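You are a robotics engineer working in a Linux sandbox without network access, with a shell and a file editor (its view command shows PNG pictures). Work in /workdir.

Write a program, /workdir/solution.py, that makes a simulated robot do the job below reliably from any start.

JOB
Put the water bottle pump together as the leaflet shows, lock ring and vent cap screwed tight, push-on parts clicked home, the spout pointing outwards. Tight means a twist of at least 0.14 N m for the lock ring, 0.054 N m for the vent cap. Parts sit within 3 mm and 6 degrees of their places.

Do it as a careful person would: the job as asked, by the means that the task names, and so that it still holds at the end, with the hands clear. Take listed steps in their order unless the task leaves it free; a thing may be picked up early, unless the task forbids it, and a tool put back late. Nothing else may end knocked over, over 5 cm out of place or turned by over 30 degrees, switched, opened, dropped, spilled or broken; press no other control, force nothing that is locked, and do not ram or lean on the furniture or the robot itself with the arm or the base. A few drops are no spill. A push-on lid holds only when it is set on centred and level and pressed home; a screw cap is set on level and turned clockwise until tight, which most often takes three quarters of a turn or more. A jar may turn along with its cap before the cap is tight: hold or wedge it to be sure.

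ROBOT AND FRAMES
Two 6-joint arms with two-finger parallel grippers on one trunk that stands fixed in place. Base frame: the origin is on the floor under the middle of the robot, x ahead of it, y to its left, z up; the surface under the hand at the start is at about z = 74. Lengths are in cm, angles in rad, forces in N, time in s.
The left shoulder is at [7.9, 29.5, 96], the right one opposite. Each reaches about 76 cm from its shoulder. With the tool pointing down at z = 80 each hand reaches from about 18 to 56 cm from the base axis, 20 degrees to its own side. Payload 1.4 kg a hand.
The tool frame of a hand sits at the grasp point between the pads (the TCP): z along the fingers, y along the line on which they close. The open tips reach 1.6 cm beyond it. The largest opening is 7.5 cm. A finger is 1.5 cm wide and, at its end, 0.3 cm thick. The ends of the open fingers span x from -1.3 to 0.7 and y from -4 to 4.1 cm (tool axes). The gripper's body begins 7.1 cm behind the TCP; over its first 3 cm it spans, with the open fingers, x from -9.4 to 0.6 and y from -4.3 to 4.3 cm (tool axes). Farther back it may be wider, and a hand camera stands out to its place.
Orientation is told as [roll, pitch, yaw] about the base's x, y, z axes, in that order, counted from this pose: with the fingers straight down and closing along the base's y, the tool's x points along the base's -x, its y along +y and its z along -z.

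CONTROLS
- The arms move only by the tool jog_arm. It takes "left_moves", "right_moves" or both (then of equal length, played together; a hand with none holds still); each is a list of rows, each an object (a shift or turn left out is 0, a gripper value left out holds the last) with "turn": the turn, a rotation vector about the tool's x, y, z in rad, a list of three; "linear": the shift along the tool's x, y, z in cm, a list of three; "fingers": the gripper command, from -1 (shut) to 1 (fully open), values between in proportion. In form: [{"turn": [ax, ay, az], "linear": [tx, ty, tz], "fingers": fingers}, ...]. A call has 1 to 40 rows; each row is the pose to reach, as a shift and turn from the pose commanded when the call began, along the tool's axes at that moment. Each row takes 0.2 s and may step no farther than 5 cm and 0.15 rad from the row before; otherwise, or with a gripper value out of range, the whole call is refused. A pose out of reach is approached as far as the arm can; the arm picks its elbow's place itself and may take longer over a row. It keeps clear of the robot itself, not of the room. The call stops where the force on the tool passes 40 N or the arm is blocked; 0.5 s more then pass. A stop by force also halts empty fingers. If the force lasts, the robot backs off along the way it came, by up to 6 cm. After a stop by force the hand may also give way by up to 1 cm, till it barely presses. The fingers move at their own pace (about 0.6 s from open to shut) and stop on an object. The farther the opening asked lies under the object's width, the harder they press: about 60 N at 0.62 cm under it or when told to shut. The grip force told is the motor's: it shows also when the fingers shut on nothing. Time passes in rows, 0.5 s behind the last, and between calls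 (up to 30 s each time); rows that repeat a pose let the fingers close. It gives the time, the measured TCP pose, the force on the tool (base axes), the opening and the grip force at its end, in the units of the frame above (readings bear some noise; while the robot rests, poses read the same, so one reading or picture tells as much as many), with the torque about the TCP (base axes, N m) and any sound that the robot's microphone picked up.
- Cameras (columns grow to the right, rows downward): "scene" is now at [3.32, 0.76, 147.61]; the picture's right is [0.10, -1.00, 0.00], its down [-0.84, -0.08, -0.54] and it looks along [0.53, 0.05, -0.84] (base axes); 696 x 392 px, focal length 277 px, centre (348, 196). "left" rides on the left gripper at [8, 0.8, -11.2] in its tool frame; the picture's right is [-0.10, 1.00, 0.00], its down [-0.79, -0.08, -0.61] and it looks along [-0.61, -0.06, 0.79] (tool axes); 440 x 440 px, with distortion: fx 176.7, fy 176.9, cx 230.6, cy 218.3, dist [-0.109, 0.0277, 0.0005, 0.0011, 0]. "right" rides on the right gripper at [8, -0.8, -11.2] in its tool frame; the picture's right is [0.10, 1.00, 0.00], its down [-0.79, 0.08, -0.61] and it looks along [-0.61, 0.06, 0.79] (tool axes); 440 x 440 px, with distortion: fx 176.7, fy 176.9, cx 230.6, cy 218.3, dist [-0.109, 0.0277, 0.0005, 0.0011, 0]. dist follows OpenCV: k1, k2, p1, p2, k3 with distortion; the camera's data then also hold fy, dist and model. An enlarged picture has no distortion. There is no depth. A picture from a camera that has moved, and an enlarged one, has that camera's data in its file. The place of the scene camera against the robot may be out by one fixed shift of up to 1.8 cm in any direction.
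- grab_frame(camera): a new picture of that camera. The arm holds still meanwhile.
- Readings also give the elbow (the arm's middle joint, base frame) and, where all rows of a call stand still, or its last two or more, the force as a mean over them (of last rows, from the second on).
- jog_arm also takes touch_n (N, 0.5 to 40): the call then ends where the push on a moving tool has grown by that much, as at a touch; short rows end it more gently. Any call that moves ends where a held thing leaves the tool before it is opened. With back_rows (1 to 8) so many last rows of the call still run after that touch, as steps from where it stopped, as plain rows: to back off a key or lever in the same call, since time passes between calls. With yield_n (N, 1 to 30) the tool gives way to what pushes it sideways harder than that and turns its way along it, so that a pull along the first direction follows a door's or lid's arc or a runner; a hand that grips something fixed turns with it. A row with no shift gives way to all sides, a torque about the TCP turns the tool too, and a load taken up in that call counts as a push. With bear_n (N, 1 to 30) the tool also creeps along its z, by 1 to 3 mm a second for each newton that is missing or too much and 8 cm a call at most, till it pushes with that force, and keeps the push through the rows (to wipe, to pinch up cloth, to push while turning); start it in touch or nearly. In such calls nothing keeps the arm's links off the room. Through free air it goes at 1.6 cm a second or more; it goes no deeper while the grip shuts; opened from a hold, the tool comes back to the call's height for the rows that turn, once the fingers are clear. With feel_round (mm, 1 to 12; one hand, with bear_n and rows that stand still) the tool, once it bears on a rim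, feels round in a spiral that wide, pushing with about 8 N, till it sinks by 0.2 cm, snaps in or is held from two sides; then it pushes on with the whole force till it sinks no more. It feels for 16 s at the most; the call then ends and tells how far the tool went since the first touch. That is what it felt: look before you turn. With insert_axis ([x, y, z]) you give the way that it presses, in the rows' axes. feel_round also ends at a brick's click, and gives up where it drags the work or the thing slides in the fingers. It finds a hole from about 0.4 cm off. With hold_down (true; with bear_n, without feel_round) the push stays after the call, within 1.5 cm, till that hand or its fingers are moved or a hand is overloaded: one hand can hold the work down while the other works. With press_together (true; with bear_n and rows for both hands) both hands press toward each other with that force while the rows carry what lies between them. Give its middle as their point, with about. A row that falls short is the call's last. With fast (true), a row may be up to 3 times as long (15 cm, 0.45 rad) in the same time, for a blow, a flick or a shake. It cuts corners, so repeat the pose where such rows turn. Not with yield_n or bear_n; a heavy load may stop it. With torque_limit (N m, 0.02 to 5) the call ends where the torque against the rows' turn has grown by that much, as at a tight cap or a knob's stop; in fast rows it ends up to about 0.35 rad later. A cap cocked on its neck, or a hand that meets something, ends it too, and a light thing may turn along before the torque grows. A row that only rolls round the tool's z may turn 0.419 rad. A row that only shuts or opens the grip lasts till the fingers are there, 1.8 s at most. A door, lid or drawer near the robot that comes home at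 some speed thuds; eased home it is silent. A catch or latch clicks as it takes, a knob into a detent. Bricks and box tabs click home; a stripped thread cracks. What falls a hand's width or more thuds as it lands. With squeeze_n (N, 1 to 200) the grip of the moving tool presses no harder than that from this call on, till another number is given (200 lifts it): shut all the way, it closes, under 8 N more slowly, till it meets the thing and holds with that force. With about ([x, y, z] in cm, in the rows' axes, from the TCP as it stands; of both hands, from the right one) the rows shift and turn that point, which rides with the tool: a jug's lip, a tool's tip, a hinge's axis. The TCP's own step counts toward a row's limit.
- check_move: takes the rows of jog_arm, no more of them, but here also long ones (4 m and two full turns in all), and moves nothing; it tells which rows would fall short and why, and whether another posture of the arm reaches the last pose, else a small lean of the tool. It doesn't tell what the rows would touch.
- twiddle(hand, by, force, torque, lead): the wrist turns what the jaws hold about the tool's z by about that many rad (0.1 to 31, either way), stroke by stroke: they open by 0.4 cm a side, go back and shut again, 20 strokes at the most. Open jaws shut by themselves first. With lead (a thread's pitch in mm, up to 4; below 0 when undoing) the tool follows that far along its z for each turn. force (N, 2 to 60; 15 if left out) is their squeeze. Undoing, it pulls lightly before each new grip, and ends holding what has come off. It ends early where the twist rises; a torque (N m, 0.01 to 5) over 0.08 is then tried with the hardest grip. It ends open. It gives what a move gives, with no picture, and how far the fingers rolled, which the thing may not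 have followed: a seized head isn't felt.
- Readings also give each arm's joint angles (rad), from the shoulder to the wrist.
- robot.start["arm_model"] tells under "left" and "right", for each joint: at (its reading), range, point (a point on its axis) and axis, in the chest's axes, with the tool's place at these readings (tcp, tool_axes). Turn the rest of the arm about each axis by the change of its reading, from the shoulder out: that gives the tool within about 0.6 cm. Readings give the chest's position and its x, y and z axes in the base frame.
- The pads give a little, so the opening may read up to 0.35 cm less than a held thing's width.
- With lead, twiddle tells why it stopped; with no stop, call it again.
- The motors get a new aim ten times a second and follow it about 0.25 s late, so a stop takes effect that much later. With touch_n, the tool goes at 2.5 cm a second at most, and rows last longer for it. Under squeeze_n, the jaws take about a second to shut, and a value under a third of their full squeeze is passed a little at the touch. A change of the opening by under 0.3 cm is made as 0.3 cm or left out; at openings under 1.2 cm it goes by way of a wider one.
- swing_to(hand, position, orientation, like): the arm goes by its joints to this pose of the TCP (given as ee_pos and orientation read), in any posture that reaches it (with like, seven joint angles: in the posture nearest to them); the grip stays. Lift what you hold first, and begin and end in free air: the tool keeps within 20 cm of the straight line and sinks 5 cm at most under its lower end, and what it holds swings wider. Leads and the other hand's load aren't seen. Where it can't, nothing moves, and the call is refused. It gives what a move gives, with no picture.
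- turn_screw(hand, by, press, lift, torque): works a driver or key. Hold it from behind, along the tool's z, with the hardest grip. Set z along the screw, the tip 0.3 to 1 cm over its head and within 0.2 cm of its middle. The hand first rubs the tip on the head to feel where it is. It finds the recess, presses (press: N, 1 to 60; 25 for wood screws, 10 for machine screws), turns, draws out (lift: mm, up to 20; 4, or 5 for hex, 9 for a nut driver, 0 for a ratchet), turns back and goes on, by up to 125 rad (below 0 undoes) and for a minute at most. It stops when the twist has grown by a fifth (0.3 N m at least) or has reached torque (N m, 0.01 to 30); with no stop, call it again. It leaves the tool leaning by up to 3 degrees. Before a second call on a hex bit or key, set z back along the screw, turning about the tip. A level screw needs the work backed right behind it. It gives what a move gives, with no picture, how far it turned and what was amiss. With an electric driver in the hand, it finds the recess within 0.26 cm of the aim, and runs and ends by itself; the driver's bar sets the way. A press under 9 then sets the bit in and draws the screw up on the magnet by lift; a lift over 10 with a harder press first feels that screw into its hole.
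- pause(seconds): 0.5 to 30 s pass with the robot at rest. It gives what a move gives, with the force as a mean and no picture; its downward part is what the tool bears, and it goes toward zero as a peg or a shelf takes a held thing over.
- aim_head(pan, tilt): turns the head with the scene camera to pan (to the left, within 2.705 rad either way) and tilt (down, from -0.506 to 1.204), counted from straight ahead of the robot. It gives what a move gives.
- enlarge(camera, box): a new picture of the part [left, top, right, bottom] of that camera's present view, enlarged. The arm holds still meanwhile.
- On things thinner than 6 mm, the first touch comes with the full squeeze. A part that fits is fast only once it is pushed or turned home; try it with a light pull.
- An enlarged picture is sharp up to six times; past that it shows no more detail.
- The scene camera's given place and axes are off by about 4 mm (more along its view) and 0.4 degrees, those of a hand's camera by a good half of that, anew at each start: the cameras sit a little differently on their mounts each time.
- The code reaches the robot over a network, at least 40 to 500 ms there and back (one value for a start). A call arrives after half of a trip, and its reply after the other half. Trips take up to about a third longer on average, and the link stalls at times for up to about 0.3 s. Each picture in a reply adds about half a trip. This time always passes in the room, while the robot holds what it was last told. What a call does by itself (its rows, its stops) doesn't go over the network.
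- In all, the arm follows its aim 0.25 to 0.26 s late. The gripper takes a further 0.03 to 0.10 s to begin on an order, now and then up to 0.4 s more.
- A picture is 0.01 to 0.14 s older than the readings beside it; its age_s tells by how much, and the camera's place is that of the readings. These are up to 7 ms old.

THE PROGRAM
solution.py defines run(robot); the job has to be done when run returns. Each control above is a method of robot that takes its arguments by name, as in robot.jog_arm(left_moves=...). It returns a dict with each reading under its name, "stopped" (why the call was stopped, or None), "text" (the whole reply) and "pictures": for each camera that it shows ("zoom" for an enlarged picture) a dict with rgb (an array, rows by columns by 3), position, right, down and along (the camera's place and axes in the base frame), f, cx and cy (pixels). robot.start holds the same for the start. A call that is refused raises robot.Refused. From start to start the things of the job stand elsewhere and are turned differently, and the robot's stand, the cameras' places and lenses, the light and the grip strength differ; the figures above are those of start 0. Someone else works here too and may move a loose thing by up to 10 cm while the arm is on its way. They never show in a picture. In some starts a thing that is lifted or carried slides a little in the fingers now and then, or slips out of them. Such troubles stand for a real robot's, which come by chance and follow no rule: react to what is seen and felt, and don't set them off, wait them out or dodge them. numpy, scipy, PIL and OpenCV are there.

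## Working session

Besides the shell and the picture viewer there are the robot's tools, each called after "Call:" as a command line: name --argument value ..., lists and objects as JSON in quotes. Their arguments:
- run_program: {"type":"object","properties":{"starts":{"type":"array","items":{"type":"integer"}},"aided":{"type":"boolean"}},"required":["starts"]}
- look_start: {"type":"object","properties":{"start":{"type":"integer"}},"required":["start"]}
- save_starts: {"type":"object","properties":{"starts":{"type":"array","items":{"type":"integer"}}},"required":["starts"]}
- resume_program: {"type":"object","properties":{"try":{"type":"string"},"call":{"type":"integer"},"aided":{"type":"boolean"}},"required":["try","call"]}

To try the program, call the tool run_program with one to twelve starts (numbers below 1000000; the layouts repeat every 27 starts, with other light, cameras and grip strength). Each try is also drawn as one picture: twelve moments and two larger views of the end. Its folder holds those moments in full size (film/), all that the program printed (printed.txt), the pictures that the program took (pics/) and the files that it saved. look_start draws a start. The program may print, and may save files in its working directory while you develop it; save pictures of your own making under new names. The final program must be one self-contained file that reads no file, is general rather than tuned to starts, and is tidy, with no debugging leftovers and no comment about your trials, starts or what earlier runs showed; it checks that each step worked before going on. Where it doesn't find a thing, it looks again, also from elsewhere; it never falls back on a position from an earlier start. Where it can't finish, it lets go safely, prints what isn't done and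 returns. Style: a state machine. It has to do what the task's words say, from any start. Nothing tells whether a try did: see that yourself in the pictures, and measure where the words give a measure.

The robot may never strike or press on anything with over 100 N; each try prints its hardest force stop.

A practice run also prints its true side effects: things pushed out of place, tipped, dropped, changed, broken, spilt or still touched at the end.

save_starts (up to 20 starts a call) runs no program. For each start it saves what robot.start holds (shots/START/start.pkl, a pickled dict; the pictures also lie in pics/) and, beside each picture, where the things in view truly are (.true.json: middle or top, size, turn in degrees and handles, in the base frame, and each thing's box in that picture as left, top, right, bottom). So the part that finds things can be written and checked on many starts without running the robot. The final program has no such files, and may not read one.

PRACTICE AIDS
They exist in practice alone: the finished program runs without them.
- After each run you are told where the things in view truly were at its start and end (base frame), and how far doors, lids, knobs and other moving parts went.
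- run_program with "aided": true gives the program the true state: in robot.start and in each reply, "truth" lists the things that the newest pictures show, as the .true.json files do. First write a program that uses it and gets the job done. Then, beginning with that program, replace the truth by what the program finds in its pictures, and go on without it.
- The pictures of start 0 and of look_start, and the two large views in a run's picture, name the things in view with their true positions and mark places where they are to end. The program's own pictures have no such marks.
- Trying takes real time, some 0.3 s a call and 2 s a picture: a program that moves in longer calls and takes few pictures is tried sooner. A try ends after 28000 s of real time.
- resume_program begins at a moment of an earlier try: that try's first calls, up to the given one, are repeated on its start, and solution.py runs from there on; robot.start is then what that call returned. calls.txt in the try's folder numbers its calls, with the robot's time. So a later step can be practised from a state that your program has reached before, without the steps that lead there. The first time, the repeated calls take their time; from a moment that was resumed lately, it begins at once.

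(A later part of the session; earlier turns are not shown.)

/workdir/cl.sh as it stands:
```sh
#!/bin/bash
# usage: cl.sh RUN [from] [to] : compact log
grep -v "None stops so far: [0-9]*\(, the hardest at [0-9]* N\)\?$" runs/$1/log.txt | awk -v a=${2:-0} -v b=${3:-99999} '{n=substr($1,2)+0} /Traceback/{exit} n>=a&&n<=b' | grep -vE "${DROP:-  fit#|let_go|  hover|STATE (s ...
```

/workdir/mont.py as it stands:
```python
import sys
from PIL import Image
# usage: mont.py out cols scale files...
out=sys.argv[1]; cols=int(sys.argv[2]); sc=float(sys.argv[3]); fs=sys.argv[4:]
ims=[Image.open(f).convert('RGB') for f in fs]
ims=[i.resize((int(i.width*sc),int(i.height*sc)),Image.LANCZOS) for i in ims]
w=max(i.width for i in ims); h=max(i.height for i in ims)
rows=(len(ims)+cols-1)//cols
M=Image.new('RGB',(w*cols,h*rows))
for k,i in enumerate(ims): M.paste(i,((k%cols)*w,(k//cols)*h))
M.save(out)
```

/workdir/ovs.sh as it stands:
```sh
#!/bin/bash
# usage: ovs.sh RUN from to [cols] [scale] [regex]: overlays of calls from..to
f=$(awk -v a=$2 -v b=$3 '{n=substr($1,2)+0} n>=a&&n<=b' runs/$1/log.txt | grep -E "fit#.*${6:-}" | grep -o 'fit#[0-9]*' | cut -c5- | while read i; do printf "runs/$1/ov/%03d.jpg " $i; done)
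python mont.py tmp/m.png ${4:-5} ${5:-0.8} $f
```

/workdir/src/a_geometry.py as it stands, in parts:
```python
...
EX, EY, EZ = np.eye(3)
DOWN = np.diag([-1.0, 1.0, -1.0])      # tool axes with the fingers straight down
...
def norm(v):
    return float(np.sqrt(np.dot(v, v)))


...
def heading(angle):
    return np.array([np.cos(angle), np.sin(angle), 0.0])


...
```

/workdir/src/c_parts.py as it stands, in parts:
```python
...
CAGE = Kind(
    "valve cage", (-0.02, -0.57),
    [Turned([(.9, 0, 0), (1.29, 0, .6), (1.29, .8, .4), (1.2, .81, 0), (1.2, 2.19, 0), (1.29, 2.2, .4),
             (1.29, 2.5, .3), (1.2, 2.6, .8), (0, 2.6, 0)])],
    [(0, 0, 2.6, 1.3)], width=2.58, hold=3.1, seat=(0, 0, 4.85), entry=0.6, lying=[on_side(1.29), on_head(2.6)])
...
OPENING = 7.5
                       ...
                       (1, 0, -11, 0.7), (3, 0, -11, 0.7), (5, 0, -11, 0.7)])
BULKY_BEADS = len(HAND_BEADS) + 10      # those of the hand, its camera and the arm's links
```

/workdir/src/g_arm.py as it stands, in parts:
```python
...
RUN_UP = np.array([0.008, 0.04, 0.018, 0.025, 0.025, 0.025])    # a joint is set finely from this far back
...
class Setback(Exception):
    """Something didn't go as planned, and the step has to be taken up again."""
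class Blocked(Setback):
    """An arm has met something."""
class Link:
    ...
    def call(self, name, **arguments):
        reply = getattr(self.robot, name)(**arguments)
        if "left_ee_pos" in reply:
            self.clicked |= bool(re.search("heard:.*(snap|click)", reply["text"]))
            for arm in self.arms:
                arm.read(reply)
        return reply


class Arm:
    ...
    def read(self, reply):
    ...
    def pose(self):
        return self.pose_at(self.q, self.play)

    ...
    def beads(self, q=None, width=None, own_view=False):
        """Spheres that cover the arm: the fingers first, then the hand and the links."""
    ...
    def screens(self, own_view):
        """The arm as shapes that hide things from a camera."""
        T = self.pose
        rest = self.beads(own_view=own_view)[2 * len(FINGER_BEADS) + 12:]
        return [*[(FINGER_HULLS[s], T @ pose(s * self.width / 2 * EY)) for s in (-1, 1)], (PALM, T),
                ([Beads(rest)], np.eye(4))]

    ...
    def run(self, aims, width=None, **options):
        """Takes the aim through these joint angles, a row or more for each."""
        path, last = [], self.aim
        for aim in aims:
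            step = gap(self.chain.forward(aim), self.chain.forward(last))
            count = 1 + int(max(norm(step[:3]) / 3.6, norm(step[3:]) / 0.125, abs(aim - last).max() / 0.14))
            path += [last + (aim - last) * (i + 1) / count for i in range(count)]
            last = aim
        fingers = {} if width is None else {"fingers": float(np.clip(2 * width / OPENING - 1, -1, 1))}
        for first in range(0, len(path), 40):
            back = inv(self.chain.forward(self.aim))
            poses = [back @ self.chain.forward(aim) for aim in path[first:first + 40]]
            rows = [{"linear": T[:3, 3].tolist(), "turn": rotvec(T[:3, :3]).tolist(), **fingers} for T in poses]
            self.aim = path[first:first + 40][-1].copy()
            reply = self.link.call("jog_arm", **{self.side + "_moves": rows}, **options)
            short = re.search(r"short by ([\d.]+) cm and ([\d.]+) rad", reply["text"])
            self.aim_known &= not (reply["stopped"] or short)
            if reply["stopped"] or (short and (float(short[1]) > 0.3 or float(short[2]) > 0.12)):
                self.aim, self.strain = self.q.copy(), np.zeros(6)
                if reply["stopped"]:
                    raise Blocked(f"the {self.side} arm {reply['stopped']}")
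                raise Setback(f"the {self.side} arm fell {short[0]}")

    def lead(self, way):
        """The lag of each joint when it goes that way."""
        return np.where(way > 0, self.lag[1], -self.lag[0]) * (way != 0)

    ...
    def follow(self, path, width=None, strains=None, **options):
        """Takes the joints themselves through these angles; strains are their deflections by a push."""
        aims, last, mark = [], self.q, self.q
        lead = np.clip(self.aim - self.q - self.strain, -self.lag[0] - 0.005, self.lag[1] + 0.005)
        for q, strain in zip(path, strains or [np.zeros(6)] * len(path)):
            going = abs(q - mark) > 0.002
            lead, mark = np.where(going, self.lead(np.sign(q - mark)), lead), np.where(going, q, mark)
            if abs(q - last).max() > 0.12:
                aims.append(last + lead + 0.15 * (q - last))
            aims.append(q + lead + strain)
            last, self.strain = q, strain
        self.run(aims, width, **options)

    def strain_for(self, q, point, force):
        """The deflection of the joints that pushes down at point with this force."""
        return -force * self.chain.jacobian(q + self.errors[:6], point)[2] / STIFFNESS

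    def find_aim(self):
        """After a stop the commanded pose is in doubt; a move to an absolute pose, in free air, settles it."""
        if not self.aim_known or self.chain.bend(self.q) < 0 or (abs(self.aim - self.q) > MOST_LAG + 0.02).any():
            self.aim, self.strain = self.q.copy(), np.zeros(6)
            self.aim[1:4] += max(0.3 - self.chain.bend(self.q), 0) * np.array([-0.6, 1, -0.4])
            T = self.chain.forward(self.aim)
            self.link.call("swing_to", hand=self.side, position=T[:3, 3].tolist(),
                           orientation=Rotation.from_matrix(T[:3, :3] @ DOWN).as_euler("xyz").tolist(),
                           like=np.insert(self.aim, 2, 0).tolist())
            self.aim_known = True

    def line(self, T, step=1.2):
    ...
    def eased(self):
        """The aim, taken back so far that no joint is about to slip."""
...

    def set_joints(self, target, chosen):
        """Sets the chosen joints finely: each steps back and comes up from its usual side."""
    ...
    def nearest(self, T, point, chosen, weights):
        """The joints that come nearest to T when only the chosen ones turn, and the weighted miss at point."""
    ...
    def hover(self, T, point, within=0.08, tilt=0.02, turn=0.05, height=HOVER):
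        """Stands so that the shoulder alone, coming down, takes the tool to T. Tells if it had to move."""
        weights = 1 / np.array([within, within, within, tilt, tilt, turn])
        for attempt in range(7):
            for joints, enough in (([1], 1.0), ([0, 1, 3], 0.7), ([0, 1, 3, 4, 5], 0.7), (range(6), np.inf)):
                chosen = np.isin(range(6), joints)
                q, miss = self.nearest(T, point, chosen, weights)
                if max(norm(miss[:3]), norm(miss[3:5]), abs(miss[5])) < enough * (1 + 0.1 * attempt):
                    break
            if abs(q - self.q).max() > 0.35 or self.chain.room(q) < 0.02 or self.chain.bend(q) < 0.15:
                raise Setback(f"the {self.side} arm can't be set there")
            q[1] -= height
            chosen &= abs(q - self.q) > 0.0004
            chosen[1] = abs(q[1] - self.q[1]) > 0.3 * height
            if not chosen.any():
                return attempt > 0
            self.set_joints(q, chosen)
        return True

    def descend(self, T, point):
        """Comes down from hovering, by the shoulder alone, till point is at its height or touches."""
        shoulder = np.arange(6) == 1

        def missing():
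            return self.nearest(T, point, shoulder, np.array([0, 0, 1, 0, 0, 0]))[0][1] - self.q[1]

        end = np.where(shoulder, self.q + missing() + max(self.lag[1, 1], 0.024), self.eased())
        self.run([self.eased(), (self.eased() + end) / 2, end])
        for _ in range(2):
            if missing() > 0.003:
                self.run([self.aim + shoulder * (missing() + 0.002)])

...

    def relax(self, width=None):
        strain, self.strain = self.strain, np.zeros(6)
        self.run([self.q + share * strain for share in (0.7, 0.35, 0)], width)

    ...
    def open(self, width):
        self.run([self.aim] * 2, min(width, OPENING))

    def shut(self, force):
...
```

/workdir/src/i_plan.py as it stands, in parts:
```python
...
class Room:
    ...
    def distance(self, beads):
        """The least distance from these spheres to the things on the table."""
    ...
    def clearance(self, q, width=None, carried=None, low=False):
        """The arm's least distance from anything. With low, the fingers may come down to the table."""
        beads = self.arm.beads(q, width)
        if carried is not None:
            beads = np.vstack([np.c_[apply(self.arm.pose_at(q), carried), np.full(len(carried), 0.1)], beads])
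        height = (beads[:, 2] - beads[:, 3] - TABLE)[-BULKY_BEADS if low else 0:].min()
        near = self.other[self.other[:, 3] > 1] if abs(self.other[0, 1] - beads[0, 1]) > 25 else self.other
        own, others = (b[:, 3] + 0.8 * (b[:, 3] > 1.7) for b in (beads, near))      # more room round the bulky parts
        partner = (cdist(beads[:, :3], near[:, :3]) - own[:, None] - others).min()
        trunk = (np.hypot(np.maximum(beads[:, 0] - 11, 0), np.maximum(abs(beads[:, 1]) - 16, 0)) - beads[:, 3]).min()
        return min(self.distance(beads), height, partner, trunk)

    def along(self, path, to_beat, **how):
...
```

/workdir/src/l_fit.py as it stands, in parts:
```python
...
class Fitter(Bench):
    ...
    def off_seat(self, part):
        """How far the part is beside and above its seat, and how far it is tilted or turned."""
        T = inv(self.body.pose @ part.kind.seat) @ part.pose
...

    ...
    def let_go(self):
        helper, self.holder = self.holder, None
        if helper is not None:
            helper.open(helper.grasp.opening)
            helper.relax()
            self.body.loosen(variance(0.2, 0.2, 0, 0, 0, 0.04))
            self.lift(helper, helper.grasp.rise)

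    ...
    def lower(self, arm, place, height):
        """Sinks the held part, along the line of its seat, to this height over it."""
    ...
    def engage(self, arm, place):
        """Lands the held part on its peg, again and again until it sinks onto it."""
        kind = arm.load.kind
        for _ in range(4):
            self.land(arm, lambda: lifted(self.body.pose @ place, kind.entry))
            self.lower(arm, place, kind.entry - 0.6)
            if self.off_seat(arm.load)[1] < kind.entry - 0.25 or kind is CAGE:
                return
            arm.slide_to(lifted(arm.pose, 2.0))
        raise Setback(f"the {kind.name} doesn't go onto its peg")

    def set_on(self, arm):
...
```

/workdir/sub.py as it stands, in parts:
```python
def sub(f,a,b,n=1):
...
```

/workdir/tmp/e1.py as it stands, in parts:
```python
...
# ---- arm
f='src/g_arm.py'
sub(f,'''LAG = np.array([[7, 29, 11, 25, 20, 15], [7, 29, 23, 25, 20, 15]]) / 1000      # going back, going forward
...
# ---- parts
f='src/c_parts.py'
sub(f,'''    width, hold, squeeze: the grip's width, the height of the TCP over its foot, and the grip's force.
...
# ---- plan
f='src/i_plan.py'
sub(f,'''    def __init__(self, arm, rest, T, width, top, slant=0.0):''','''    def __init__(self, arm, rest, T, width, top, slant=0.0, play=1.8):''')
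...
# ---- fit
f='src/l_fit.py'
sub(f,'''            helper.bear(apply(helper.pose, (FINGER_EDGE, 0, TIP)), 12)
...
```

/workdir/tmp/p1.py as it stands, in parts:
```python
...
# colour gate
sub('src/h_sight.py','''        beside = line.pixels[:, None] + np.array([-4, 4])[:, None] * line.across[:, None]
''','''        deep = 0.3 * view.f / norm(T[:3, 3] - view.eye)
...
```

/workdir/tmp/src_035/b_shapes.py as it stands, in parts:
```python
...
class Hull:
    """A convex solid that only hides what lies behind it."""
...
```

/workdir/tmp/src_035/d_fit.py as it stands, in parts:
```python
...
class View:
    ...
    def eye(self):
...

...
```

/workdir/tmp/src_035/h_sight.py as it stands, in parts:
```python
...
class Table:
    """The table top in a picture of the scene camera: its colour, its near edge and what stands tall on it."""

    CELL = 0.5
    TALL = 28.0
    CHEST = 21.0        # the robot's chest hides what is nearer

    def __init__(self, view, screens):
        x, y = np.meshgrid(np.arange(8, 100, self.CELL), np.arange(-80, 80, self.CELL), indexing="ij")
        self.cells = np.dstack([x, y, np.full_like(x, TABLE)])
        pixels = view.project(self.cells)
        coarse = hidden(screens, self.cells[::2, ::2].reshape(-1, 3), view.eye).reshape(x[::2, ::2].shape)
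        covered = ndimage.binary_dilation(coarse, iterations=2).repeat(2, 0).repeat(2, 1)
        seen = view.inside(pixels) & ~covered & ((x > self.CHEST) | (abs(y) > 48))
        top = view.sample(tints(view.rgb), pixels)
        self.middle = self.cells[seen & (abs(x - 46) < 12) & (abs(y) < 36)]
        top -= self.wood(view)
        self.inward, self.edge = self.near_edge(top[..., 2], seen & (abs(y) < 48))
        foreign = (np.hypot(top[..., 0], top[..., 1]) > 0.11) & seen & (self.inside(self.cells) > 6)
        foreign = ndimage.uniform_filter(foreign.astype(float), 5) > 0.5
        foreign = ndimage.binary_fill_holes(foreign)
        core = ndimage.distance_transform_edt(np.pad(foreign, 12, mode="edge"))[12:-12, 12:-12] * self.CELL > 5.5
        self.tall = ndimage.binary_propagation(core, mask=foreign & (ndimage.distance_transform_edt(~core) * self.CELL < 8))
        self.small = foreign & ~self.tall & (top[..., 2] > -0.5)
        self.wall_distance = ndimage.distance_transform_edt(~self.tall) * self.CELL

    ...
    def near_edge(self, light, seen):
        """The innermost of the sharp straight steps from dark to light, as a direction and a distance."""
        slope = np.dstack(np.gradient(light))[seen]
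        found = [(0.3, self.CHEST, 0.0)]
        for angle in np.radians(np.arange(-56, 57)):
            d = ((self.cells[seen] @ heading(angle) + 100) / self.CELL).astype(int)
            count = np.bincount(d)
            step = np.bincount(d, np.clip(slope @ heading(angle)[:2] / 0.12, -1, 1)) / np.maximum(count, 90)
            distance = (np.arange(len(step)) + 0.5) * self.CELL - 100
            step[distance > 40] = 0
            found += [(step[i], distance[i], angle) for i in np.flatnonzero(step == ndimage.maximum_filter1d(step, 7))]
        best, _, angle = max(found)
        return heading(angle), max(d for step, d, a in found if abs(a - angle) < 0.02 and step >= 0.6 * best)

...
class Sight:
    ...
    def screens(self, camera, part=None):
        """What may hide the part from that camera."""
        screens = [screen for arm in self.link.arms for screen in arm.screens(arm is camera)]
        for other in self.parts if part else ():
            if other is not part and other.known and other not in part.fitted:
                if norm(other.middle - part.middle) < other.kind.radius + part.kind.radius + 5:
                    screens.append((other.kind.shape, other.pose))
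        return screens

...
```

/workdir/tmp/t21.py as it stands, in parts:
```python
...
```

View /workdir/tmp/m.png

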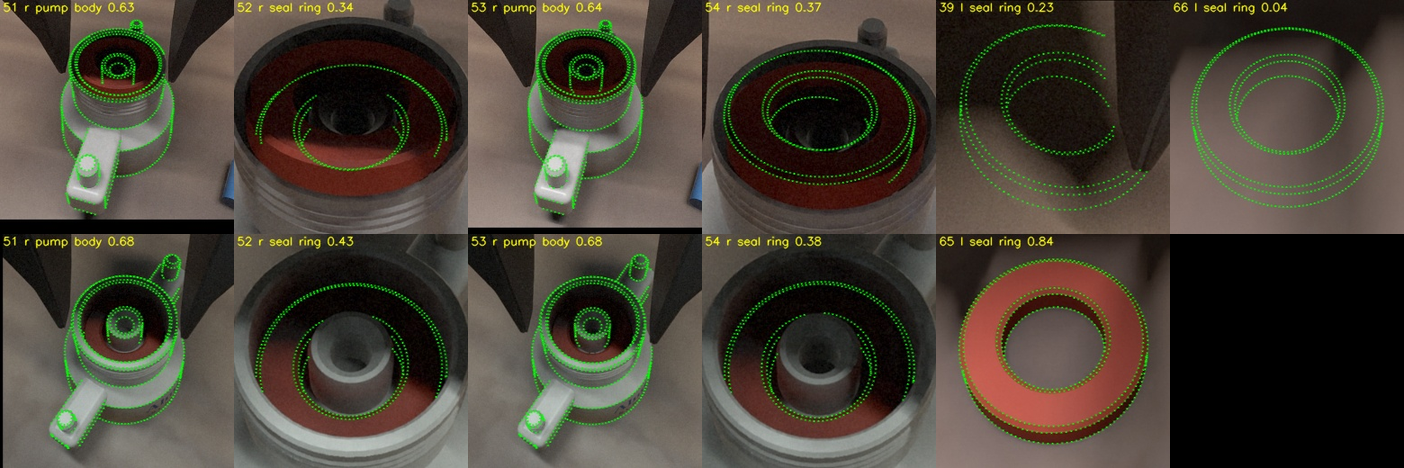

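```bash
cd /workdir; DROP="fit#|let_go" ./cl.sh 036_start16 780 960 | grep -v hover | head -40; for s in 9 10 11 12 14 15 16; do echo == $s; ./cl.sh 036_start$s | grep -E "@|lowered to 0.40|off seat" | cut -c1-420 | tail -n +5 | head -12; done
```

```text
781 lowered to 0.40: beside 0.15 above 0.93 tilt 0.014 F [-1.  1.  4.]
782 land left 
816 descend [-0.09  0.01 -0.03  0.38  0.64 -1.08] F [-2.  2.  2. -5.  7. -4.]
820 lowered to 0.40: beside 0.05 above 0.52 tilt 0.010 F [-2.  2.  4.]
820 leave left
821 STATE check vent cap
826 inspect left vent cap -> True
826 off seat 0.03 0.31 0.016 clicked False
826 STATE tighten vent cap
834 descend [-0.1  -0.02  0.06  0.12  0.17 -0.14] F [-0.  1.  3.  4.  7. -2.]
0.16@0.0 0.18@0.0 0.20@1.1 0.22@2.2 0.21@3.3 0.21@4.4 0.14@5.4 0.19@6.5 0.21@7.6 0.22@8.7 0.17@9.8 0.19@10.9 0.24@12.0 0.21@13.1 0.20@14.2 0.21@15.3 0.22@16.3 0.19@17.4 0.27@18.5 0.35@19.6 0.30@20.7 0.33@21.7 
923 off seat 0.04 0.05 0.015 clicked False
923 STATE advance vent cap
928 STATE survey riser pipe
934 STATE fetch riser pipe
934 move pump body 
934 take pump body left 0.00
944 descend [-0.14 -0.01 -0.06  0.61  0.11 -0.16] F [-1.  0.  2. -3. 10. -2.]
946 put_down left 
953 descend [-0.07 -0.27  0.04  0.38 -0.46  1.  ] F [-4.  3.  2. 14. -2. -1.]
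955 station riser pipe -> 
955 STATE survey riser pipe
== 9
308 off seat 0.03 0.06 0.004 clicked False
390 off seat 0.08 1.03 0.007 clicked False
0.17@0.0 0.18@0.0 0.22@0.6 0.26@1.2 0.16@1.8 0.25@2.4 0.24@3.0 0.27@3.5 0.23@4.1 0.23@4.7 0.24@5.3 0.26@5.9 0.20@6.5 0.19@7.1 0.21@7.7 0.21@8.3 0.26@8.9 0.19@9.5 0.26@10.0 0.22@10.6 0.24@11.2 0.22@11.8 0.22@12.4 0.30@13.0 0.24@13.6 0.24@14.2 0.18@14.8 0.19@15.4 0.23@16.0 0.26@16.6 0.29@17.1 0.18@17.7 0.46@18.3 0.96@18.8 0.86@19.4 
550 off seat 0.05 -0.05 0.006 clicked False
621 lowered to 0.40: beside 0.07 above 0.84 tilt 0.011 F [-6. -2.  5.]
649 lowered to 0.40: beside 0.12 above 0.84 tilt 0.002 F [-3. -3.  3.]
666 lowered to 0.40: beside 0.07 above 0.49 tilt 0.004 F [-2. -0.  3.]
672 off seat 0.03 0.30 0.007 clicked False
0.19@0.0 0.19@0.0 0.25@1.0 0.26@2.0 0.24@3.0 0.29@4.0 0.26@4.9 0.27@5.9 0.28@6.9 0.27@7.9 0.25@8.9 0.22@9.9 0.26@10.9 0.24@11.9 0.25@12.9 0.24@13.8 0.31@14.8 0.26@15.8 0.24@16.8 0.26@17.8 0.36@18.8 0.41@19.8 0.36@20.7 
772 off seat 0.02 -0.11 0.006 clicked False
904 off seat 0.05 -0.03 0.008 clicked True
1017 off seat 0.01 0.02 0.006 clicked True
== 10
366 off seat 0.03 0.94 0.011 clicked False
0.20@0.0 0.24@0.0 0.22@0.7 0.16@1.4 0.21@2.1 0.24@2.8 0.13@3.5 0.15@4.2 0.20@4.9 0.13@5.6 0.19@6.3 0.18@7.0 0.17@7.7 0.13@8.4 0.17@9.2 0.20@9.9 0.18@10.6 0.14@11.3 0.17@12.0 0.12@12.7 0.10@13.4 0.16@14.1 0.08@14.8 0.18@15.5 0.10@16.2 0.17@16.9 0.14@17.6 0.18@18.3 0.78@19.0 0.94@19.6 
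506 off seat 0.13 0.05 0.051 clicked False
561 lowered to 0.40: beside 0.05 above 0.30 tilt 0.008 F [-0. -1.  2.]
567 off seat 0.13 0.29 0.016 clicked False
0.14@0.0 0.12@0.0 0.20@0.9 0.16@1.8 0.09@2.7 0.16@3.6 0.14@4.5 0.20@5.4 0.11@6.3 0.19@7.2 0.21@8.1 0.13@9.0 0.15@9.9 0.17@10.8 0.18@11.7 0.14@12.6 0.17@13.5 0.18@14.3 0.20@15.2 0.16@16.1 0.17@17.0 0.19@17.9 0.46@18.8 0.42@19.7 0.40@20.5 
676 off seat 0.13 -0.15 0.011 clicked False
820 off seat 0.03 0.09 0.007 clicked True
942 off seat 0.04 0.05 0.006 clicked True
1008 off seat 0.04 0.15 0.003 clicked True
== 11
383 off seat 0.07 1.01 0.007 clicked False
0.40@0.0 0.39@0.0 0.58@0.9 0.60@1.8 0.61@2.7 0.58@3.6 0.58@4.5 0.50@5.4 0.57@6.3 0.57@7.2 0.60@8.1 0.60@9.0 0.57@10.0 0.56@10.9 0.55@11.8 0.56@12.7 0.54@13.6 0.62@14.5 0.56@15.4 0.58@16.3 0.57@17.2 0.62@18.1 1.19@19.0 1.03@19.8 
499 off seat 0.06 0.18 0.008 clicked False
547 lowered to 0.40: beside 0.08 above 0.33 tilt 0.007 F [-5. -0.  6.]
553 off seat 0.01 0.43 0.005 clicked False
0.41@0.0 0.41@0.0 0.53@1.1 0.44@2.2 0.54@3.3 0.47@4.4 0.50@5.6 0.50@6.7 0.51@7.8 0.51@8.9 0.48@10.0 0.46@11.1 0.47@12.2 0.49@13.3 0.48@14.4 0.52@15.5 0.55@16.7 0.48@17.8 0.59@18.9 0.64@20.0 0.66@21.1 
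645 off seat 0.07 -0.09 0.036 clicked False
766 off seat 0.07 0.01 0.002 clicked True
841 off seat 0.01 0.06 0.015 clicked True
892 off seat 0.04 0.18 0.005 clicked True
== 12
361 off seat 0.04 0.06 0.007 clicked False
465 off seat 0.06 1.03 0.014 clicked False
0.10@0.0 0.11@0.0 0.26@0.8 0.33@1.6 0.27@2.4 0.31@3.2 0.29@4.0 0.19@4.8 0.24@5.6 0.20@6.4 0.21@7.2 0.27@8.0 0.13@8.8 0.22@9.6 0.19@10.4 0.15@11.2 0.21@12.0 0.17@12.8 0.24@13.6 0.17@14.4 0.19@15.2 0.16@16.0 0.16@16.8 0.15@17.6 0.14@18.4 0.13@19.2 0.62@20.0 0.67@20.7 
596 off seat 0.11 0.21 0.052 clicked False
640 lowered to 0.40: beside 0.06 above 0.36 tilt 0.007 F [-5.  2.  2.]
646 off seat 0.02 0.42 0.010 clicked False
0.11@0.0 0.14@0.0 0.17@1.0 0.22@2.0 0.17@3.0 0.24@4.0 0.17@5.0 0.22@6.0 0.15@7.0 0.19@8.0 0.16@9.0 0.21@10.0 0.13@11.0 0.15@12.0 0.20@13.0 0.19@14.0 0.17@15.0 0.18@16.0 0.18@17.0 0.15@18.0 0.44@19.0 0.42@20.0 0.44@20.9 
747 off seat 0.05 -0.03 0.005 clicked False
911 off seat 0.03 0.04 0.009 clicked True
1004 off seat 0.06 0.01 0.018 clicked True
== 14
344 off seat 0.06 0.04 0.002 clicked False
391 off seat 0.05 1.01 0.010 clicked False
0.19@0.0 0.20@0.0 0.22@0.9 0.23@1.8 0.26@2.7 0.17@3.6 0.24@4.5 0.25@5.4 0.29@6.3 0.24@7.2 0.27@8.1 0.20@9.0 0.21@9.9 0.22@10.8 0.17@11.7 0.09@12.6 0.15@13.5 0.24@14.4 0.15@15.3 0.20@16.2 0.26@17.1 0.15@18.0 0.75@18.8 0.77@19.6 
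509 off seat 0.02 0.16 0.010 clicked False
570 lowered to 0.40: beside 0.13 above 0.93 tilt 0.009 F [-6. -1.  5.]
592 lowered to 0.40: beside 0.04 above 0.59 tilt 0.005 F [-3. -1.  3.]
598 off seat 0.01 0.35 0.005 clicked False
0.22@0.0 0.25@0.0 0.22@1.1 0.18@2.2 0.19@3.3 0.22@4.4 0.20@5.5 0.14@6.6 0.19@7.7 0.20@8.8 0.17@9.9 0.23@11.0 0.22@12.1 0.15@13.2 0.17@14.3 0.20@15.4 0.22@16.5 0.23@17.6 0.30@18.7 0.55@19.8 0.42@20.9 
690 off seat 0.02 0.00 0.009 clicked False
887 off seat 0.01 0.02 0.008 clicked True
1092 off seat 0.04 0.05 0.010 clicked True
1182 off seat 0.06 0.14 0.003 clicked True
== 15
318 off seat 0.02 0.07 0.002 clicked False
372 off seat 0.06 1.03 0.006 clicked False
0.13@0.0 0.15@0.0 0.31@0.9 0.39@1.8 0.25@2.6 0.33@3.5 0.36@4.4 0.35@5.3 0.29@6.2 0.35@7.1 0.22@7.9 0.25@8.8 0.29@9.7 0.29@10.6 0.34@11.5 0.19@12.4 0.22@13.3 0.34@14.2 0.33@15.0 0.30@15.9 0.23@16.8 0.24@17.7 0.37@18.6 0.63@19.4 0.65@20.3 
495 off seat 0.07 0.18 0.006 clicked False
543 lowered to 0.40: beside 0.06 above 0.47 tilt 0.007 F [-2. -0.  2.]
549 off seat 0.04 0.37 0.004 clicked False
0.14@0.0 0.15@0.0 0.13@1.1 0.21@2.2 0.14@3.3 0.16@4.4 0.19@5.5 0.23@6.6 0.20@7.7 0.19@8.8 0.21@9.9 0.22@11.0 0.22@12.1 0.17@13.2 0.16@14.3 0.18@15.4 0.12@16.5 0.18@17.6 0.25@18.7 0.28@19.8 0.31@20.8 0.32@21.9 
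644 off seat 0.04 -0.06 0.002 clicked False
777 off seat 0.02 -0.01 0.005 clicked True
885 off seat 0.01 -0.00 0.003 clicked True
961 off seat 0.03 0.14 0.003 clicked True
== 16
328 off seat 0.04 0.95 0.011 clicked False
0.17@0.0 0.17@0.0 0.35@0.8 0.34@1.5 0.28@2.3 0.27@3.1 0.29@3.9 0.34@4.7 0.36@5.4 0.18@6.2 0.26@7.0 0.20@7.8 0.27@8.6 0.18@9.4 0.30@10.1 0.28@10.9 0.32@11.7 0.18@12.5 0.29@13.3 0.37@14.0 0.34@14.8 0.17@15.6 0.18@16.4 0.37@17.1 0.31@17.9 0.33@18.7 0.46@19.4 0.56@20.2 0.48@20.9 0.49@21.7 0.52@22.4 0.49@23.2 0.47@23.9 0.50@24.7 0.48@25.4 0.48@26.2 0.49@26.9 0.43@27.7 0.48@28.5 0.48@29.2 0.53@30.0 0.56@30.7 0.57@31.5 
520 off seat 0.08 0.09 0.011 clicked False
575 lowered to 0.40: beside 0.06 above 0.90 tilt 0.000 F [-1.  1.  4.]
601 lowered to 0.40: beside 0.07 above 0.79 tilt 0.005 F [-1.  1.  3.]
641 lowered to 0.40: beside 0.06 above 0.82 tilt 0.012 F [-2.  2.  4.]
661 lowered to 0.40: beside 0.06 above 0.80 tilt 0.012 F [-4.  2.  3.]
729 lowered to 0.40: beside 0.16 above 0.80 tilt 0.008 F [-1.  1.  4.]
753 lowered to 0.40: beside 0.18 above 0.90 tilt 0.014 F [-3.  2.  4.]
781 lowered to 0.40: beside 0.15 above 0.93 tilt 0.014 F [-1.  1.  4.]
820 lowered to 0.40: beside 0.05 above 0.52 tilt 0.010 F [-2.  2.  4.]
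826 off seat 0.03 0.31 0.016 clicked False
```

```bash
cd /workdir; ./ovs.sh 036_start16 562 662 7 0.75 "(vent|pump)"
```

```text
(no output)
```

View /workdir/tmp/m.png

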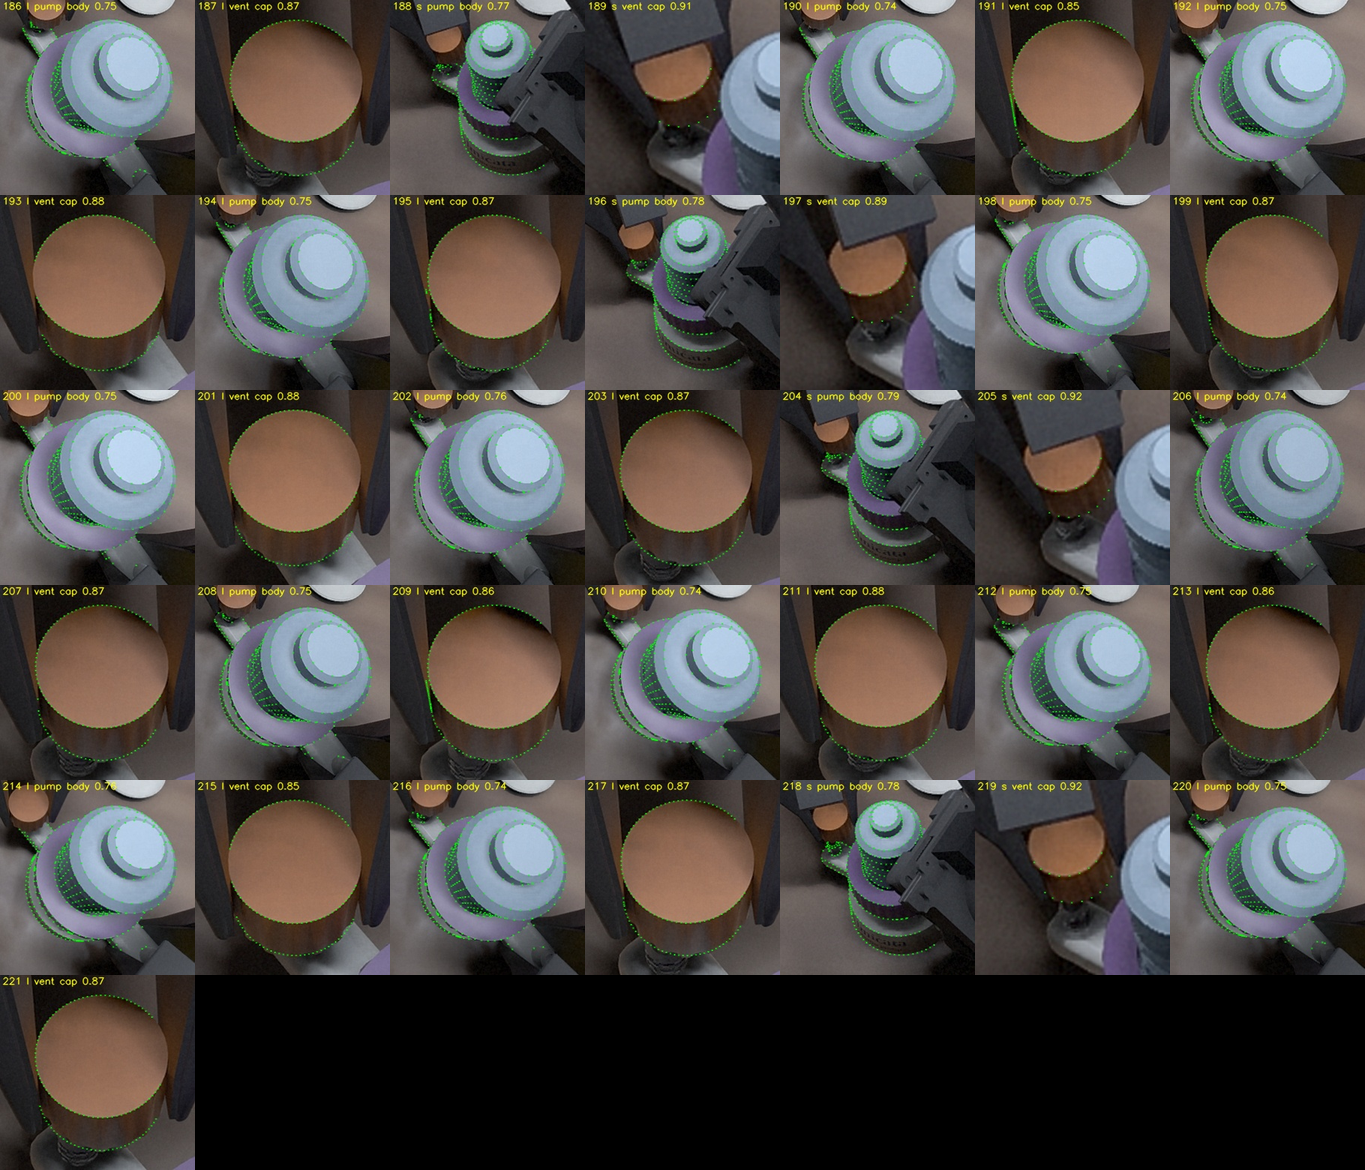

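```bash
cd /workdir; grep -il "crack" runs/*/log.txt runs/*/printed.txt runs/*/calls.txt 2>/dev/null | head; for f in $(grep -il "crack" runs/*/log.txt 2>/dev/null| head -4); do echo $f; grep -i -B6 -m1 "crack" $f | cut -c1-170; done; cat tmp/t8.py; for s in 9 10 11 12 14 15 16; do echo $s $(./cl.sh 036_start$s | grep -E "lowered to (0.65|0.45|0.25|0.00)" | awk '{printf "%s/%s ", $4,$8}'); done
```

```text
import pickle,numpy as np,sys
np.set_printoptions(precision=3,suppress=True,linewidth=200)
run,a,b,arm=sys.argv[1],int(sys.argv[2]),int(sys.argv[3]),int(sys.argv[4])
rec=pickle.load(open('/workdir/runs/%s/rec.pkl'%run,'rb'))
for n,name,k,r,arms in rec:
    if a<=n<=b:
        aim,q,T=arms[arm]
        print(n,name[:5],'aim',aim,'lag',((aim-q)*1000).round().astype(int),'z %.1f'%T[2,3],'w %.2f'%r[('left','right')[arm]+'_width'],np.array(r[('left','right')[arm]+'_ft_force']).round(0),r['stopped'] or '')
9 0.00:/0.13 0.00:/0.89 0.65:/0.72 0.45:/0.44 0.25:/0.44
10 0.00:/0.11 0.00:/0.03 0.65:/0.78 0.45:/0.52 0.25:/0.47
11 0.00:/0.11 0.00:/0.12 0.65:/0.56 0.45:/0.55 0.25:/0.28
12 0.00:/0.09 0.00:/0.39 0.65:/1.12 0.65:/1.20 0.65:/0.84 0.45:/0.48
14 0.00:/0.12 0.00:/0.10 0.65:/0.94 0.45:/0.82 0.45:/0.85 0.45:/0.60 0.25:/0.32
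15 0.00:/0.08 0.00:/0.03 0.65:/0.75 0.45:/0.70 0.25:/0.42
16 0.00:/0.07 0.00:/0.13 0.65:/0.72 0.45:/0.84 0.45:/0.47 0.25:/0.18
```

```bash
cd /workdir; grep -n "stopped" runs/036_start1[124]/log.txt | grep REPLY | cut -c1-330; python tmp/t8.py 036_start11 281 290 0; n=$(grep -m1 "REPLY.*stopped" runs/036_start14/log.txt | tr -d '[' | cut -d' ' -f1); python tmp/t8.py 036_start14 $((n-6)) $((n+1)) 0;  python tmp/t8.py 036_start14 $((n-6)) $((n+1)) 1;
```

```text
runs/036_start11/log.txt:274:[289 423]    REPLY jog_arm stopped in row 3 (left hand): the force on the tool passed its limit at 40 N (the readings are from after the stop); the commanded pose is now the measured one stopped in row 3 (left hand): the force on the tool passed its limit at 40 N (the readings are from after the stop
runs/036_start12/log.txt:721:[1006 1846]    REPLY jog_arm stopped in row 1 (right hand): the force on the tool passed its limit at 40 N (the readings are from after the stop); the commanded pose is now the measured one stopped in row 1 (right hand): the force on the tool passed its limit at 40 N (the readings are from after the 
runs/036_start12/log.txt:783:[1098 2018]    REPLY jog_arm stopped in row 9 (left hand): the force on the tool passed its limit at 40 N (the readings are from after the stop); the commanded pose is now the measured one stopped in row 9 (left hand): the force on the tool passed its limit at 40 N (the readings are from after the st
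runs/036_start14/log.txt:527:[740 1402]    REPLY jog_arm stopped in row 1 (left hand): the force on the tool passed its limit at 40 N (the readings are from after the stop); the commanded pose is now the measured one stopped in row 1 (left hand): the force on the tool passed its limit at 40 N (the readings are from after the sto
281 jog_a aim [ 0.924  1.145  0.748  0.619  1.097 -0.521] lag [ -7  33 -30  25  21  23] z 85.0 w 3.60 [-11.  12.  -1.] 
283 jog_a aim [ 0.962  1.339  0.591  0.503  1.141 -0.463] lag [  8  33 -33 -26  18  15] z 79.2 w 3.60 [-7. 13.  1.] 
284 jog_a aim [ 0.959  1.335  0.619  0.48   1.134 -0.471] lag [  3  29 -19   3  11   6] z 79.5 w 3.60 [-10.  14.   3.] 
285 jog_a aim [ 0.959  1.36   0.631  0.48   1.134 -0.471] lag [  2  35 -17  11  10   4] z 78.0 w 3.60 [-4.  7.  4.] 
286 jog_a aim [ 0.959  1.369  0.631  0.48   1.134 -0.471] lag [  2  42 -14  10  10   5] z 78.0 w 3.60 [-7. 10.  4.] 
287 jog_a aim [ 0.959  1.378  0.631  0.48   1.134 -0.471] lag [ 3 42  2  4 10  6] z 78.0 w 3.60 [-8. 12.  4.] 
288 jog_a aim [ 0.959  1.378  0.631  0.48   1.134 -0.471] lag [ 3 33  2  5 12  6] z 77.4 w 5.39 [-2.  4.  4.] 
289 jog_a aim [ 0.919  1.062  0.883  0.527  1.082 -0.519] lag [ -36 -280  215   59  -41  -40] z 76.0 w 5.39 [-2.  1.  0.] stopped in row 3 (left hand): the force on the tool passed its limit at 40 N (the readings are from after the stop); the commanded pose is now the measured one
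290 jog_a aim [ 0.914  1.037  0.927  0.545  1.084 -0.523] lag [ -6 -40  16  31 -18 -13] z 83.0 w 5.39 [  9. -12.  -1.] 
734 jog_a aim [ 0.384  0.38   2.126  0.632  1.52  -1.69 ] lag [  6 -32  12 -24 -12 -29] z 79.5 w 1.79 [ 6. -1. -3.] 
736 jog_a aim [ 0.4    0.503  2.172  0.515  1.588 -1.627] lag [  6  18  14 -31  19  10] z 76.7 w 1.79 [1. 1. 4.] 
737 jog_a aim [ 0.398  0.503  2.172  0.482  1.58  -1.63 ] lag [  5  17  11 -10   9   7] z 76.7 w 1.79 [1. 0. 2.] 
738 jog_a aim [ 0.397  0.544  2.172  0.483  1.58  -1.63 ] lag [ 6 38  6 -7 10  9] z 76.0 w 1.79 [-1.  0.  7.] 
739 jog_a aim [ 0.397  0.555  2.172  0.483  1.58  -1.63 ] lag [ 2 42  5 -1  6  8] z 75.8 w 1.82 [-1. -0.  8.] 
740 jog_a aim [ 0.397  0.555  2.172  0.483  1.58  -1.63 ] lag [ 3 28  6  0  7  8] z 75.4 w 3.59 [-1. -2.  2.] stopped in row 1 (left hand): the force on the tool passed its limit at 40 N (the readings are from after the stop); the commanded pose is now the measured one
741 jog_a aim [ 0.406  0.373  2.115  0.672  1.575 -1.619] lag [  3 -24 -20  26   0   5] z 79.7 w 3.61 [ 0.  2. -4.] 
734 jog_a aim [-0.357 -0.179  1.759  1.185  1.59  -0.015] lag [-14 -20  10 -11   9 -17] z 103.8 w 7.49 [ 3. -1.  4.] 
736 jog_a aim [-0.357 -0.179  1.759  1.185  1.59  -0.015] lag [-14 -20  10 -11   9 -17] z 103.8 w 7.49 [ 4. -1.  2.] 
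737 jog_a aim [-0.357 -0.179  1.759  1.185  1.59  -0.015] lag [-14 -19   9 -10   9 -17] z 103.8 w 7.49 [ 4. -2.  3.] 
738 jog_a aim [-0.357 -0.179  1.759  1.185  1.59  -0.015] lag [-14 -19   9 -10   9 -17] z 103.7 w 7.49 [ 4. -0.  3.] 
739 jog_a aim [-0.357 -0.179  1.759  1.185  1.59  -0.015] lag [-15 -19   9 -10   7 -18] z 103.7 w 7.49 [ 3. -0.  2.] 
740 jog_a aim [-0.357 -0.179  1.759  1.185  1.59  -0.015] lag [-15 -21  10 -12  11 -18] z 103.7 w 7.49 [0. 0. 0.] stopped in row 1 (left hand): the force on the tool passed its limit at 40 N (the readings are from after the stop); the commanded pose is now the measured one
741 jog_a aim [-0.357 -0.179  1.759  1.185  1.59  -0.015] lag [-15 -21  10 -12  11 -18] z 103.7 w 7.49 [-0. -0.  1.] 
```

```bash
cd /workdir; cp -r src tmp/src_036; cat sub.py; sed -n 95,161p src/b_shapes.py; cat > tmp/e10.py <<'E'
from sub import sub
g='src/g_arm.py'
sub(g,'''            for arm in self.arms:
                arm.read(reply)
''','''            for arm in self.arms:
                arm.read(reply)
                if reply["stopped"]:        # a stop of either arm resets the commands of both
                    arm.lose_aim()
''')
sub(g,'''            self.aim_known &= not (reply["stopped"] or short)
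            if reply["stopped"] or (short and (float(short[1]) > 0.3 or float(short[2]) > 0.12)):
                self.aim, self.strain = self.q.copy(), np.zeros(6)
                if reply["stopped"]:
                    raise Blocked(f"the {self.side} arm {reply['stopped']}")
                raise Setback(f"the {self.side} arm fell {short[0]}")
''','''            self.aim_known &= not short
            if reply["stopped"]:
                raise Blocked(f"the {self.side} arm {reply['stopped']}")
            if short and (float(short[1]) > 0.3 or float(short[2]) > 0.12):
                self.lose_aim()
                raise Setback(f"the {self.side} arm fell {short[0]}")

    def lose_aim(self):
        self.aim, self.strain, self.aim_known = self.q.copy(), np.zeros(6), False
''')
sub(g,'''        for q, strain in zip(path, strains or [np.zeros(6)] * len(path)):
''','''        if path[0][1] < self.q[1] - 0.002 and lead[1] > -self.lag[0, 1] / 2 and strains is None:
            aims += [np.where(SHOULDER, self.q - self.lag[0], self.q + lead)] * 2       # or the hand would dip at first
        for q, strain in zip(path, strains or [np.zeros(6)] * len(path)):
''')
sub(g,'''            self.aim, self.strain = self.q.copy(), np.zeros(6)
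            self.aim[1:4] +=''','''            self.lose_aim()
            self.aim[1:4] +=''')
sub(g,'''            self.link.call("swing_to", hand=self.side, position=T[:3, 3].tolist(),
                           orientation=Rotation.from_matrix(T[:3, :3] @ DOWN).as_euler("xyz").tolist(),
                           like=np.insert(self.aim, 2, 0).tolist())
            self.aim_known = True
''','''            reply = self.link.call("swing_to", hand=self.side, position=T[:3, 3].tolist(),
                                   orientation=Rotation.from_matrix(T[:3, :3] @ DOWN).as_euler("xyz").tolist(),
                                   like=np.insert(self.aim, 2, 0).tolist())
            self.aim_known = not reply["stopped"]
''')
sub(g,'''        for attempt in range(7):
            for joints''','''        for attempt in range(8):
            for joints''')
sub(g,'''            if not chosen.any():
                return attempt > 0
            self.set_joints(q, chosen)
        return True
''','''            if not chosen.any():
                return attempt > 0
            if attempt >= 3 and (abs(q - self.q) > 0.8 * RUN_UP).sum() >= 2:
                self.aim_known = False
                raise Setback(f"the {self.side} arm doesn't go where it is sent")
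            self.set_joints(q, chosen)
        return True
''')
sub(g,'''        shoulder = np.arange(6) == 1

        def missing():
            return self.nearest(T, point, shoulder, np.array([0, 0, 1, 0, 0, 0]))[0][1] - self.q[1]

        end = np.where(shoulder,''','''        def missing():
            return self.nearest(T, point, SHOULDER, np.array([0, 0, 1, 0, 0, 0]))[0][1] - self.q[1]

        end = np.where(SHOULDER,''')
sub(g,"self.aim + shoulder * (missing()","self.aim + SHOULDER * (missing()")
sub(g,'''SLACK = ''','''SHOULDER = np.arange(6) == 1
SLACK = ''')
sub(g,'''    def relax(self, width=None):''','''    def rub(self, point, force):
        """Pushes down at point and stirs it in a growing spiral; the soft wrist takes up most of the stirring."""
        moving, weights = np.isin(range(6), [0, 3]), np.array([1, 1, 0, 0, 0, 0])
        shifts = [(0.15 + 0.018 * i) * heading(i * np.pi / 4) for i in range(28)] + [np.zeros(3)] * 3
        path = [self.nearest(pose(shift) @ self.pose, point + shift, moving, weights)[0] for shift in shifts]
        self.follow(path, strains=[self.strain_for(self.q, point, force)] * len(path))
        self.relax()

    def relax(self, width=None):''')
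sub(g,'''        self.run([self.aim] * 2, min(width, OPENING))
''','''        """Eases off first, since fingers that open under a push jam on what they touch."""
        if abs(self.eased() - self.aim).max() > 0.005:
            self.relax()
        with contextlib.suppress(Blocked):
            return self.run([self.aim] * 2, min(width, OPENING))
        self.run([self.aim] * 2, min(width, OPENING))
''')
l='src/l_fit.py'
sub(l,'''            helper.open(helper.grasp.opening)
            helper.relax()
''','''            helper.open(helper.grasp.opening)
''')
sub(l,'''            self.lower(arm, place, kind.entry - 0.6)
            if self.off_seat(arm.load)[1] < kind.entry - 0.25 or kind is CAGE:
                return
''','''            self.lower(arm, place, kind.entry - 0.6)
            if not engaged():
                arm.rub(arm.load.pose[:3, 3], 2.0)
            if engaged():
                return
''')
sub(l,'''        kind = arm.load.kind
        for _ in range(4):
''','''        kind = arm.load.kind

        def engaged():
            return kind is CAGE or self.off_seat(arm.load)[1] < kind.entry - 0.3

        for _ in range(4):
''')
c='src/c_parts.py'
sub(c,'''BULKY_BEADS = ''','''PLATE_CORNER = np.array([17.3, 44, 86.2])       # of the plate that carries the arms, in the base frame
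PLATE = [Hull([PLATE_CORNER * (x, y, 1) - z * EZ for x in (-1, 1) for y in (-1, 1) for z in (0, 3)])]
BULKY_BEADS = ''')
i='src/i_plan.py'
sub(i,'''        trunk = (np.hypot(np.maximum(beads[:, 0] - 11, 0), np.maximum(abs(beads[:, 1]) - 16, 0)) - beads[:, 3]).min()
        return min(self.distance(beads), height, partner, trunk)
''','''        folded = np.c_[beads[:, 0], abs(beads[:, 1]), beads[:, 2]]
        trunk, plate = ((np.linalg.norm(np.maximum(folded - corner, 0), axis=1) - beads[:, 3]).min()
                        for corner in ((11, 16, np.inf), PLATE_CORNER))
        return min(self.distance(beads), height, partner, trunk, plate)
''')
h='src/h_sight.py'
sub(h,'''    CHEST = 21.0        # the robot's chest hides what is nearer''','''    NEAREST = 21.0      # the robot's plate hides what is nearer''')
sub(h,'''((x > self.CHEST) | (abs(y) > 48))''','''((x > self.NEAREST) | (abs(y) > 48))''')
sub(h,'''[(0.3, self.CHEST, 0.0)]''','''[(0.62, self.NEAREST, 0.0)]''')
sub(h,'''step >= 0.6 * best)''','''step >= 0.9 * best)''')
sub(h,'''        screens = [screen for arm in self.link.arms for screen in arm.screens(arm is camera)]
''','''        screens = [(PLATE, np.eye(4))] + [screen for arm in self.link.arms for screen in arm.screens(arm is camera)]
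''')
E
PYTHONPATH=.:$PYTHONPATH python tmp/e10.py; python tmp/t21.py
```

```text
def sub(f,a,b,n=1):
    f='/workdir/'+f if not f.startswith('/') else f
    s=open(f).read(); assert s.count(a)>=1,(f,a); assert n==0 or s.count(a)==1,('many',f,a); open(f,'w').write(s.replace(a,b))
        for a, b in zip(self.points, self.points[1:]):
            count = max(1, int(norm(b - a) / step))
            s = (np.arange(count)[:, None] + 0.5) / count
            rows.append(np.c_[a + s * (b - a), np.tile(np.r_[unit(b - a), unit(eye - a), 1], (count, 1))])
        return np.vstack(rows)

    def hides(self, points, eye):
        return np.zeros(len(points), bool)


class Ball:
    def __init__(self, centre, radius):
        self.centre, self.radius = np.array(centre, float), radius

    def edges(self, eye, step):
        d = eye - self.centre
        R, k = swing(EZ, unit(d)), self.radius / norm(d)
        a = np.linspace(0, 2 * np.pi, max(24, int(2 * np.pi * self.radius / step)), endpoint=False)
        co, si, one = np.cos(a), np.sin(a), np.ones_like(a)
        n = np.c_[co * np.sqrt(1 - k * k), si * np.sqrt(1 - k * k), k * one] @ R.T
        return np.c_[self.centre + self.radius * n, np.c_[-si, co, 0 * one] @ R.T, n, one]

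    def hides(self, points, eye):
        d, m = eye - points, self.centre - points
        t = np.clip((m * d).sum(1) / (d * d).sum(1), 0, 1)
        return np.linalg.norm(m - t[:, None] * d, axis=1) < self.radius


class Beads:
    """Spheres (x, y, z, radius) that only hide what lies behind them."""

    def __init__(self, beads):
        self.beads = beads

    def hides(self, points, eye):
        d, m = points - eye, self.beads[:, :3] - eye
        length, along = (d * d).sum(1)[:, None], d @ m.T
        t = np.clip(along / length, 0, 1)
        return ((m * m).sum(1) - 2 * t * along + t * t * length < self.beads[:, 3] ** 2).any(1)


def rod(a, b, radius):
    """The outline of a rounded edge from a to b."""
    a, b = np.array(a, float), np.array(b, float)
    return Turned([(radius, 0, 0), (radius, norm(b - a), 0)], pose(a, swing(EZ, unit(b - a))), solid=False)


def rounded_bar(x0, x1, half, z0, z1, radius):
    """A bar along x with rounded edges, open at x0."""
    x, y, zs = x1 - np.sign(x1) * radius, half - radius, (z0 + radius, z1 - radius)
    rods = [rod((x0, s * y, z), (x, s * y, z), radius) for s in (-1, 1) for z in zs]
    rods += [rod((x, -y, z), (x, y, z), radius) for z in zs]
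    rods += [rod((x, s * y, zs[0]), (x, s * y, zs[1]), radius) for s in (-1, 1)]
    corners = np.array([(u, s * y, z) for u in (x0, x) for s in (-1, 1) for z in zs])
    return rods + [Hull(np.vstack([corners + s * radius * e for e in np.eye(3) for s in (-1, 1)]))]


def hidden(things, points, eye):
    """Which points lie behind any of the things, each given as (shape, pose)."""
    out = np.zeros(len(points), bool)
    for shape, T in things:
        back = inv(T)
        p, c = apply(back, points), apply(back, eye)
        for piece in shape:
            out |= piece.hides(p, c)
    return out

035_start0 [1. 0. 0.] 23.25
035_start1 [1. 0. 0.] 30.25
035_start2 [1. 0. 0.] 30.75
035_start3 [1. 0. 0.] 28.25
035_start4 [1. 0. 0.] 30.25
035_start5 [1. 0. 0.] 29.25
035_start6 [1. 0. 0.] 29.25
035_start7 [ 0.71 -0.71  0.  ] 13.75
036_start8 [1. 0. 0.] 21.0
036_start9 [1. 0. 0.] 25.25
036_start10 [1. 0. 0.] 23.75
036_start11 [1. 0. 0.] 21.0
036_start12 [1. 0. 0.] 28.25
036_start14 [1. 0. 0.] 24.25
036_start15 [1. 0. 0.] 30.25
036_start16 [1. 0. 0.] 23.75
```

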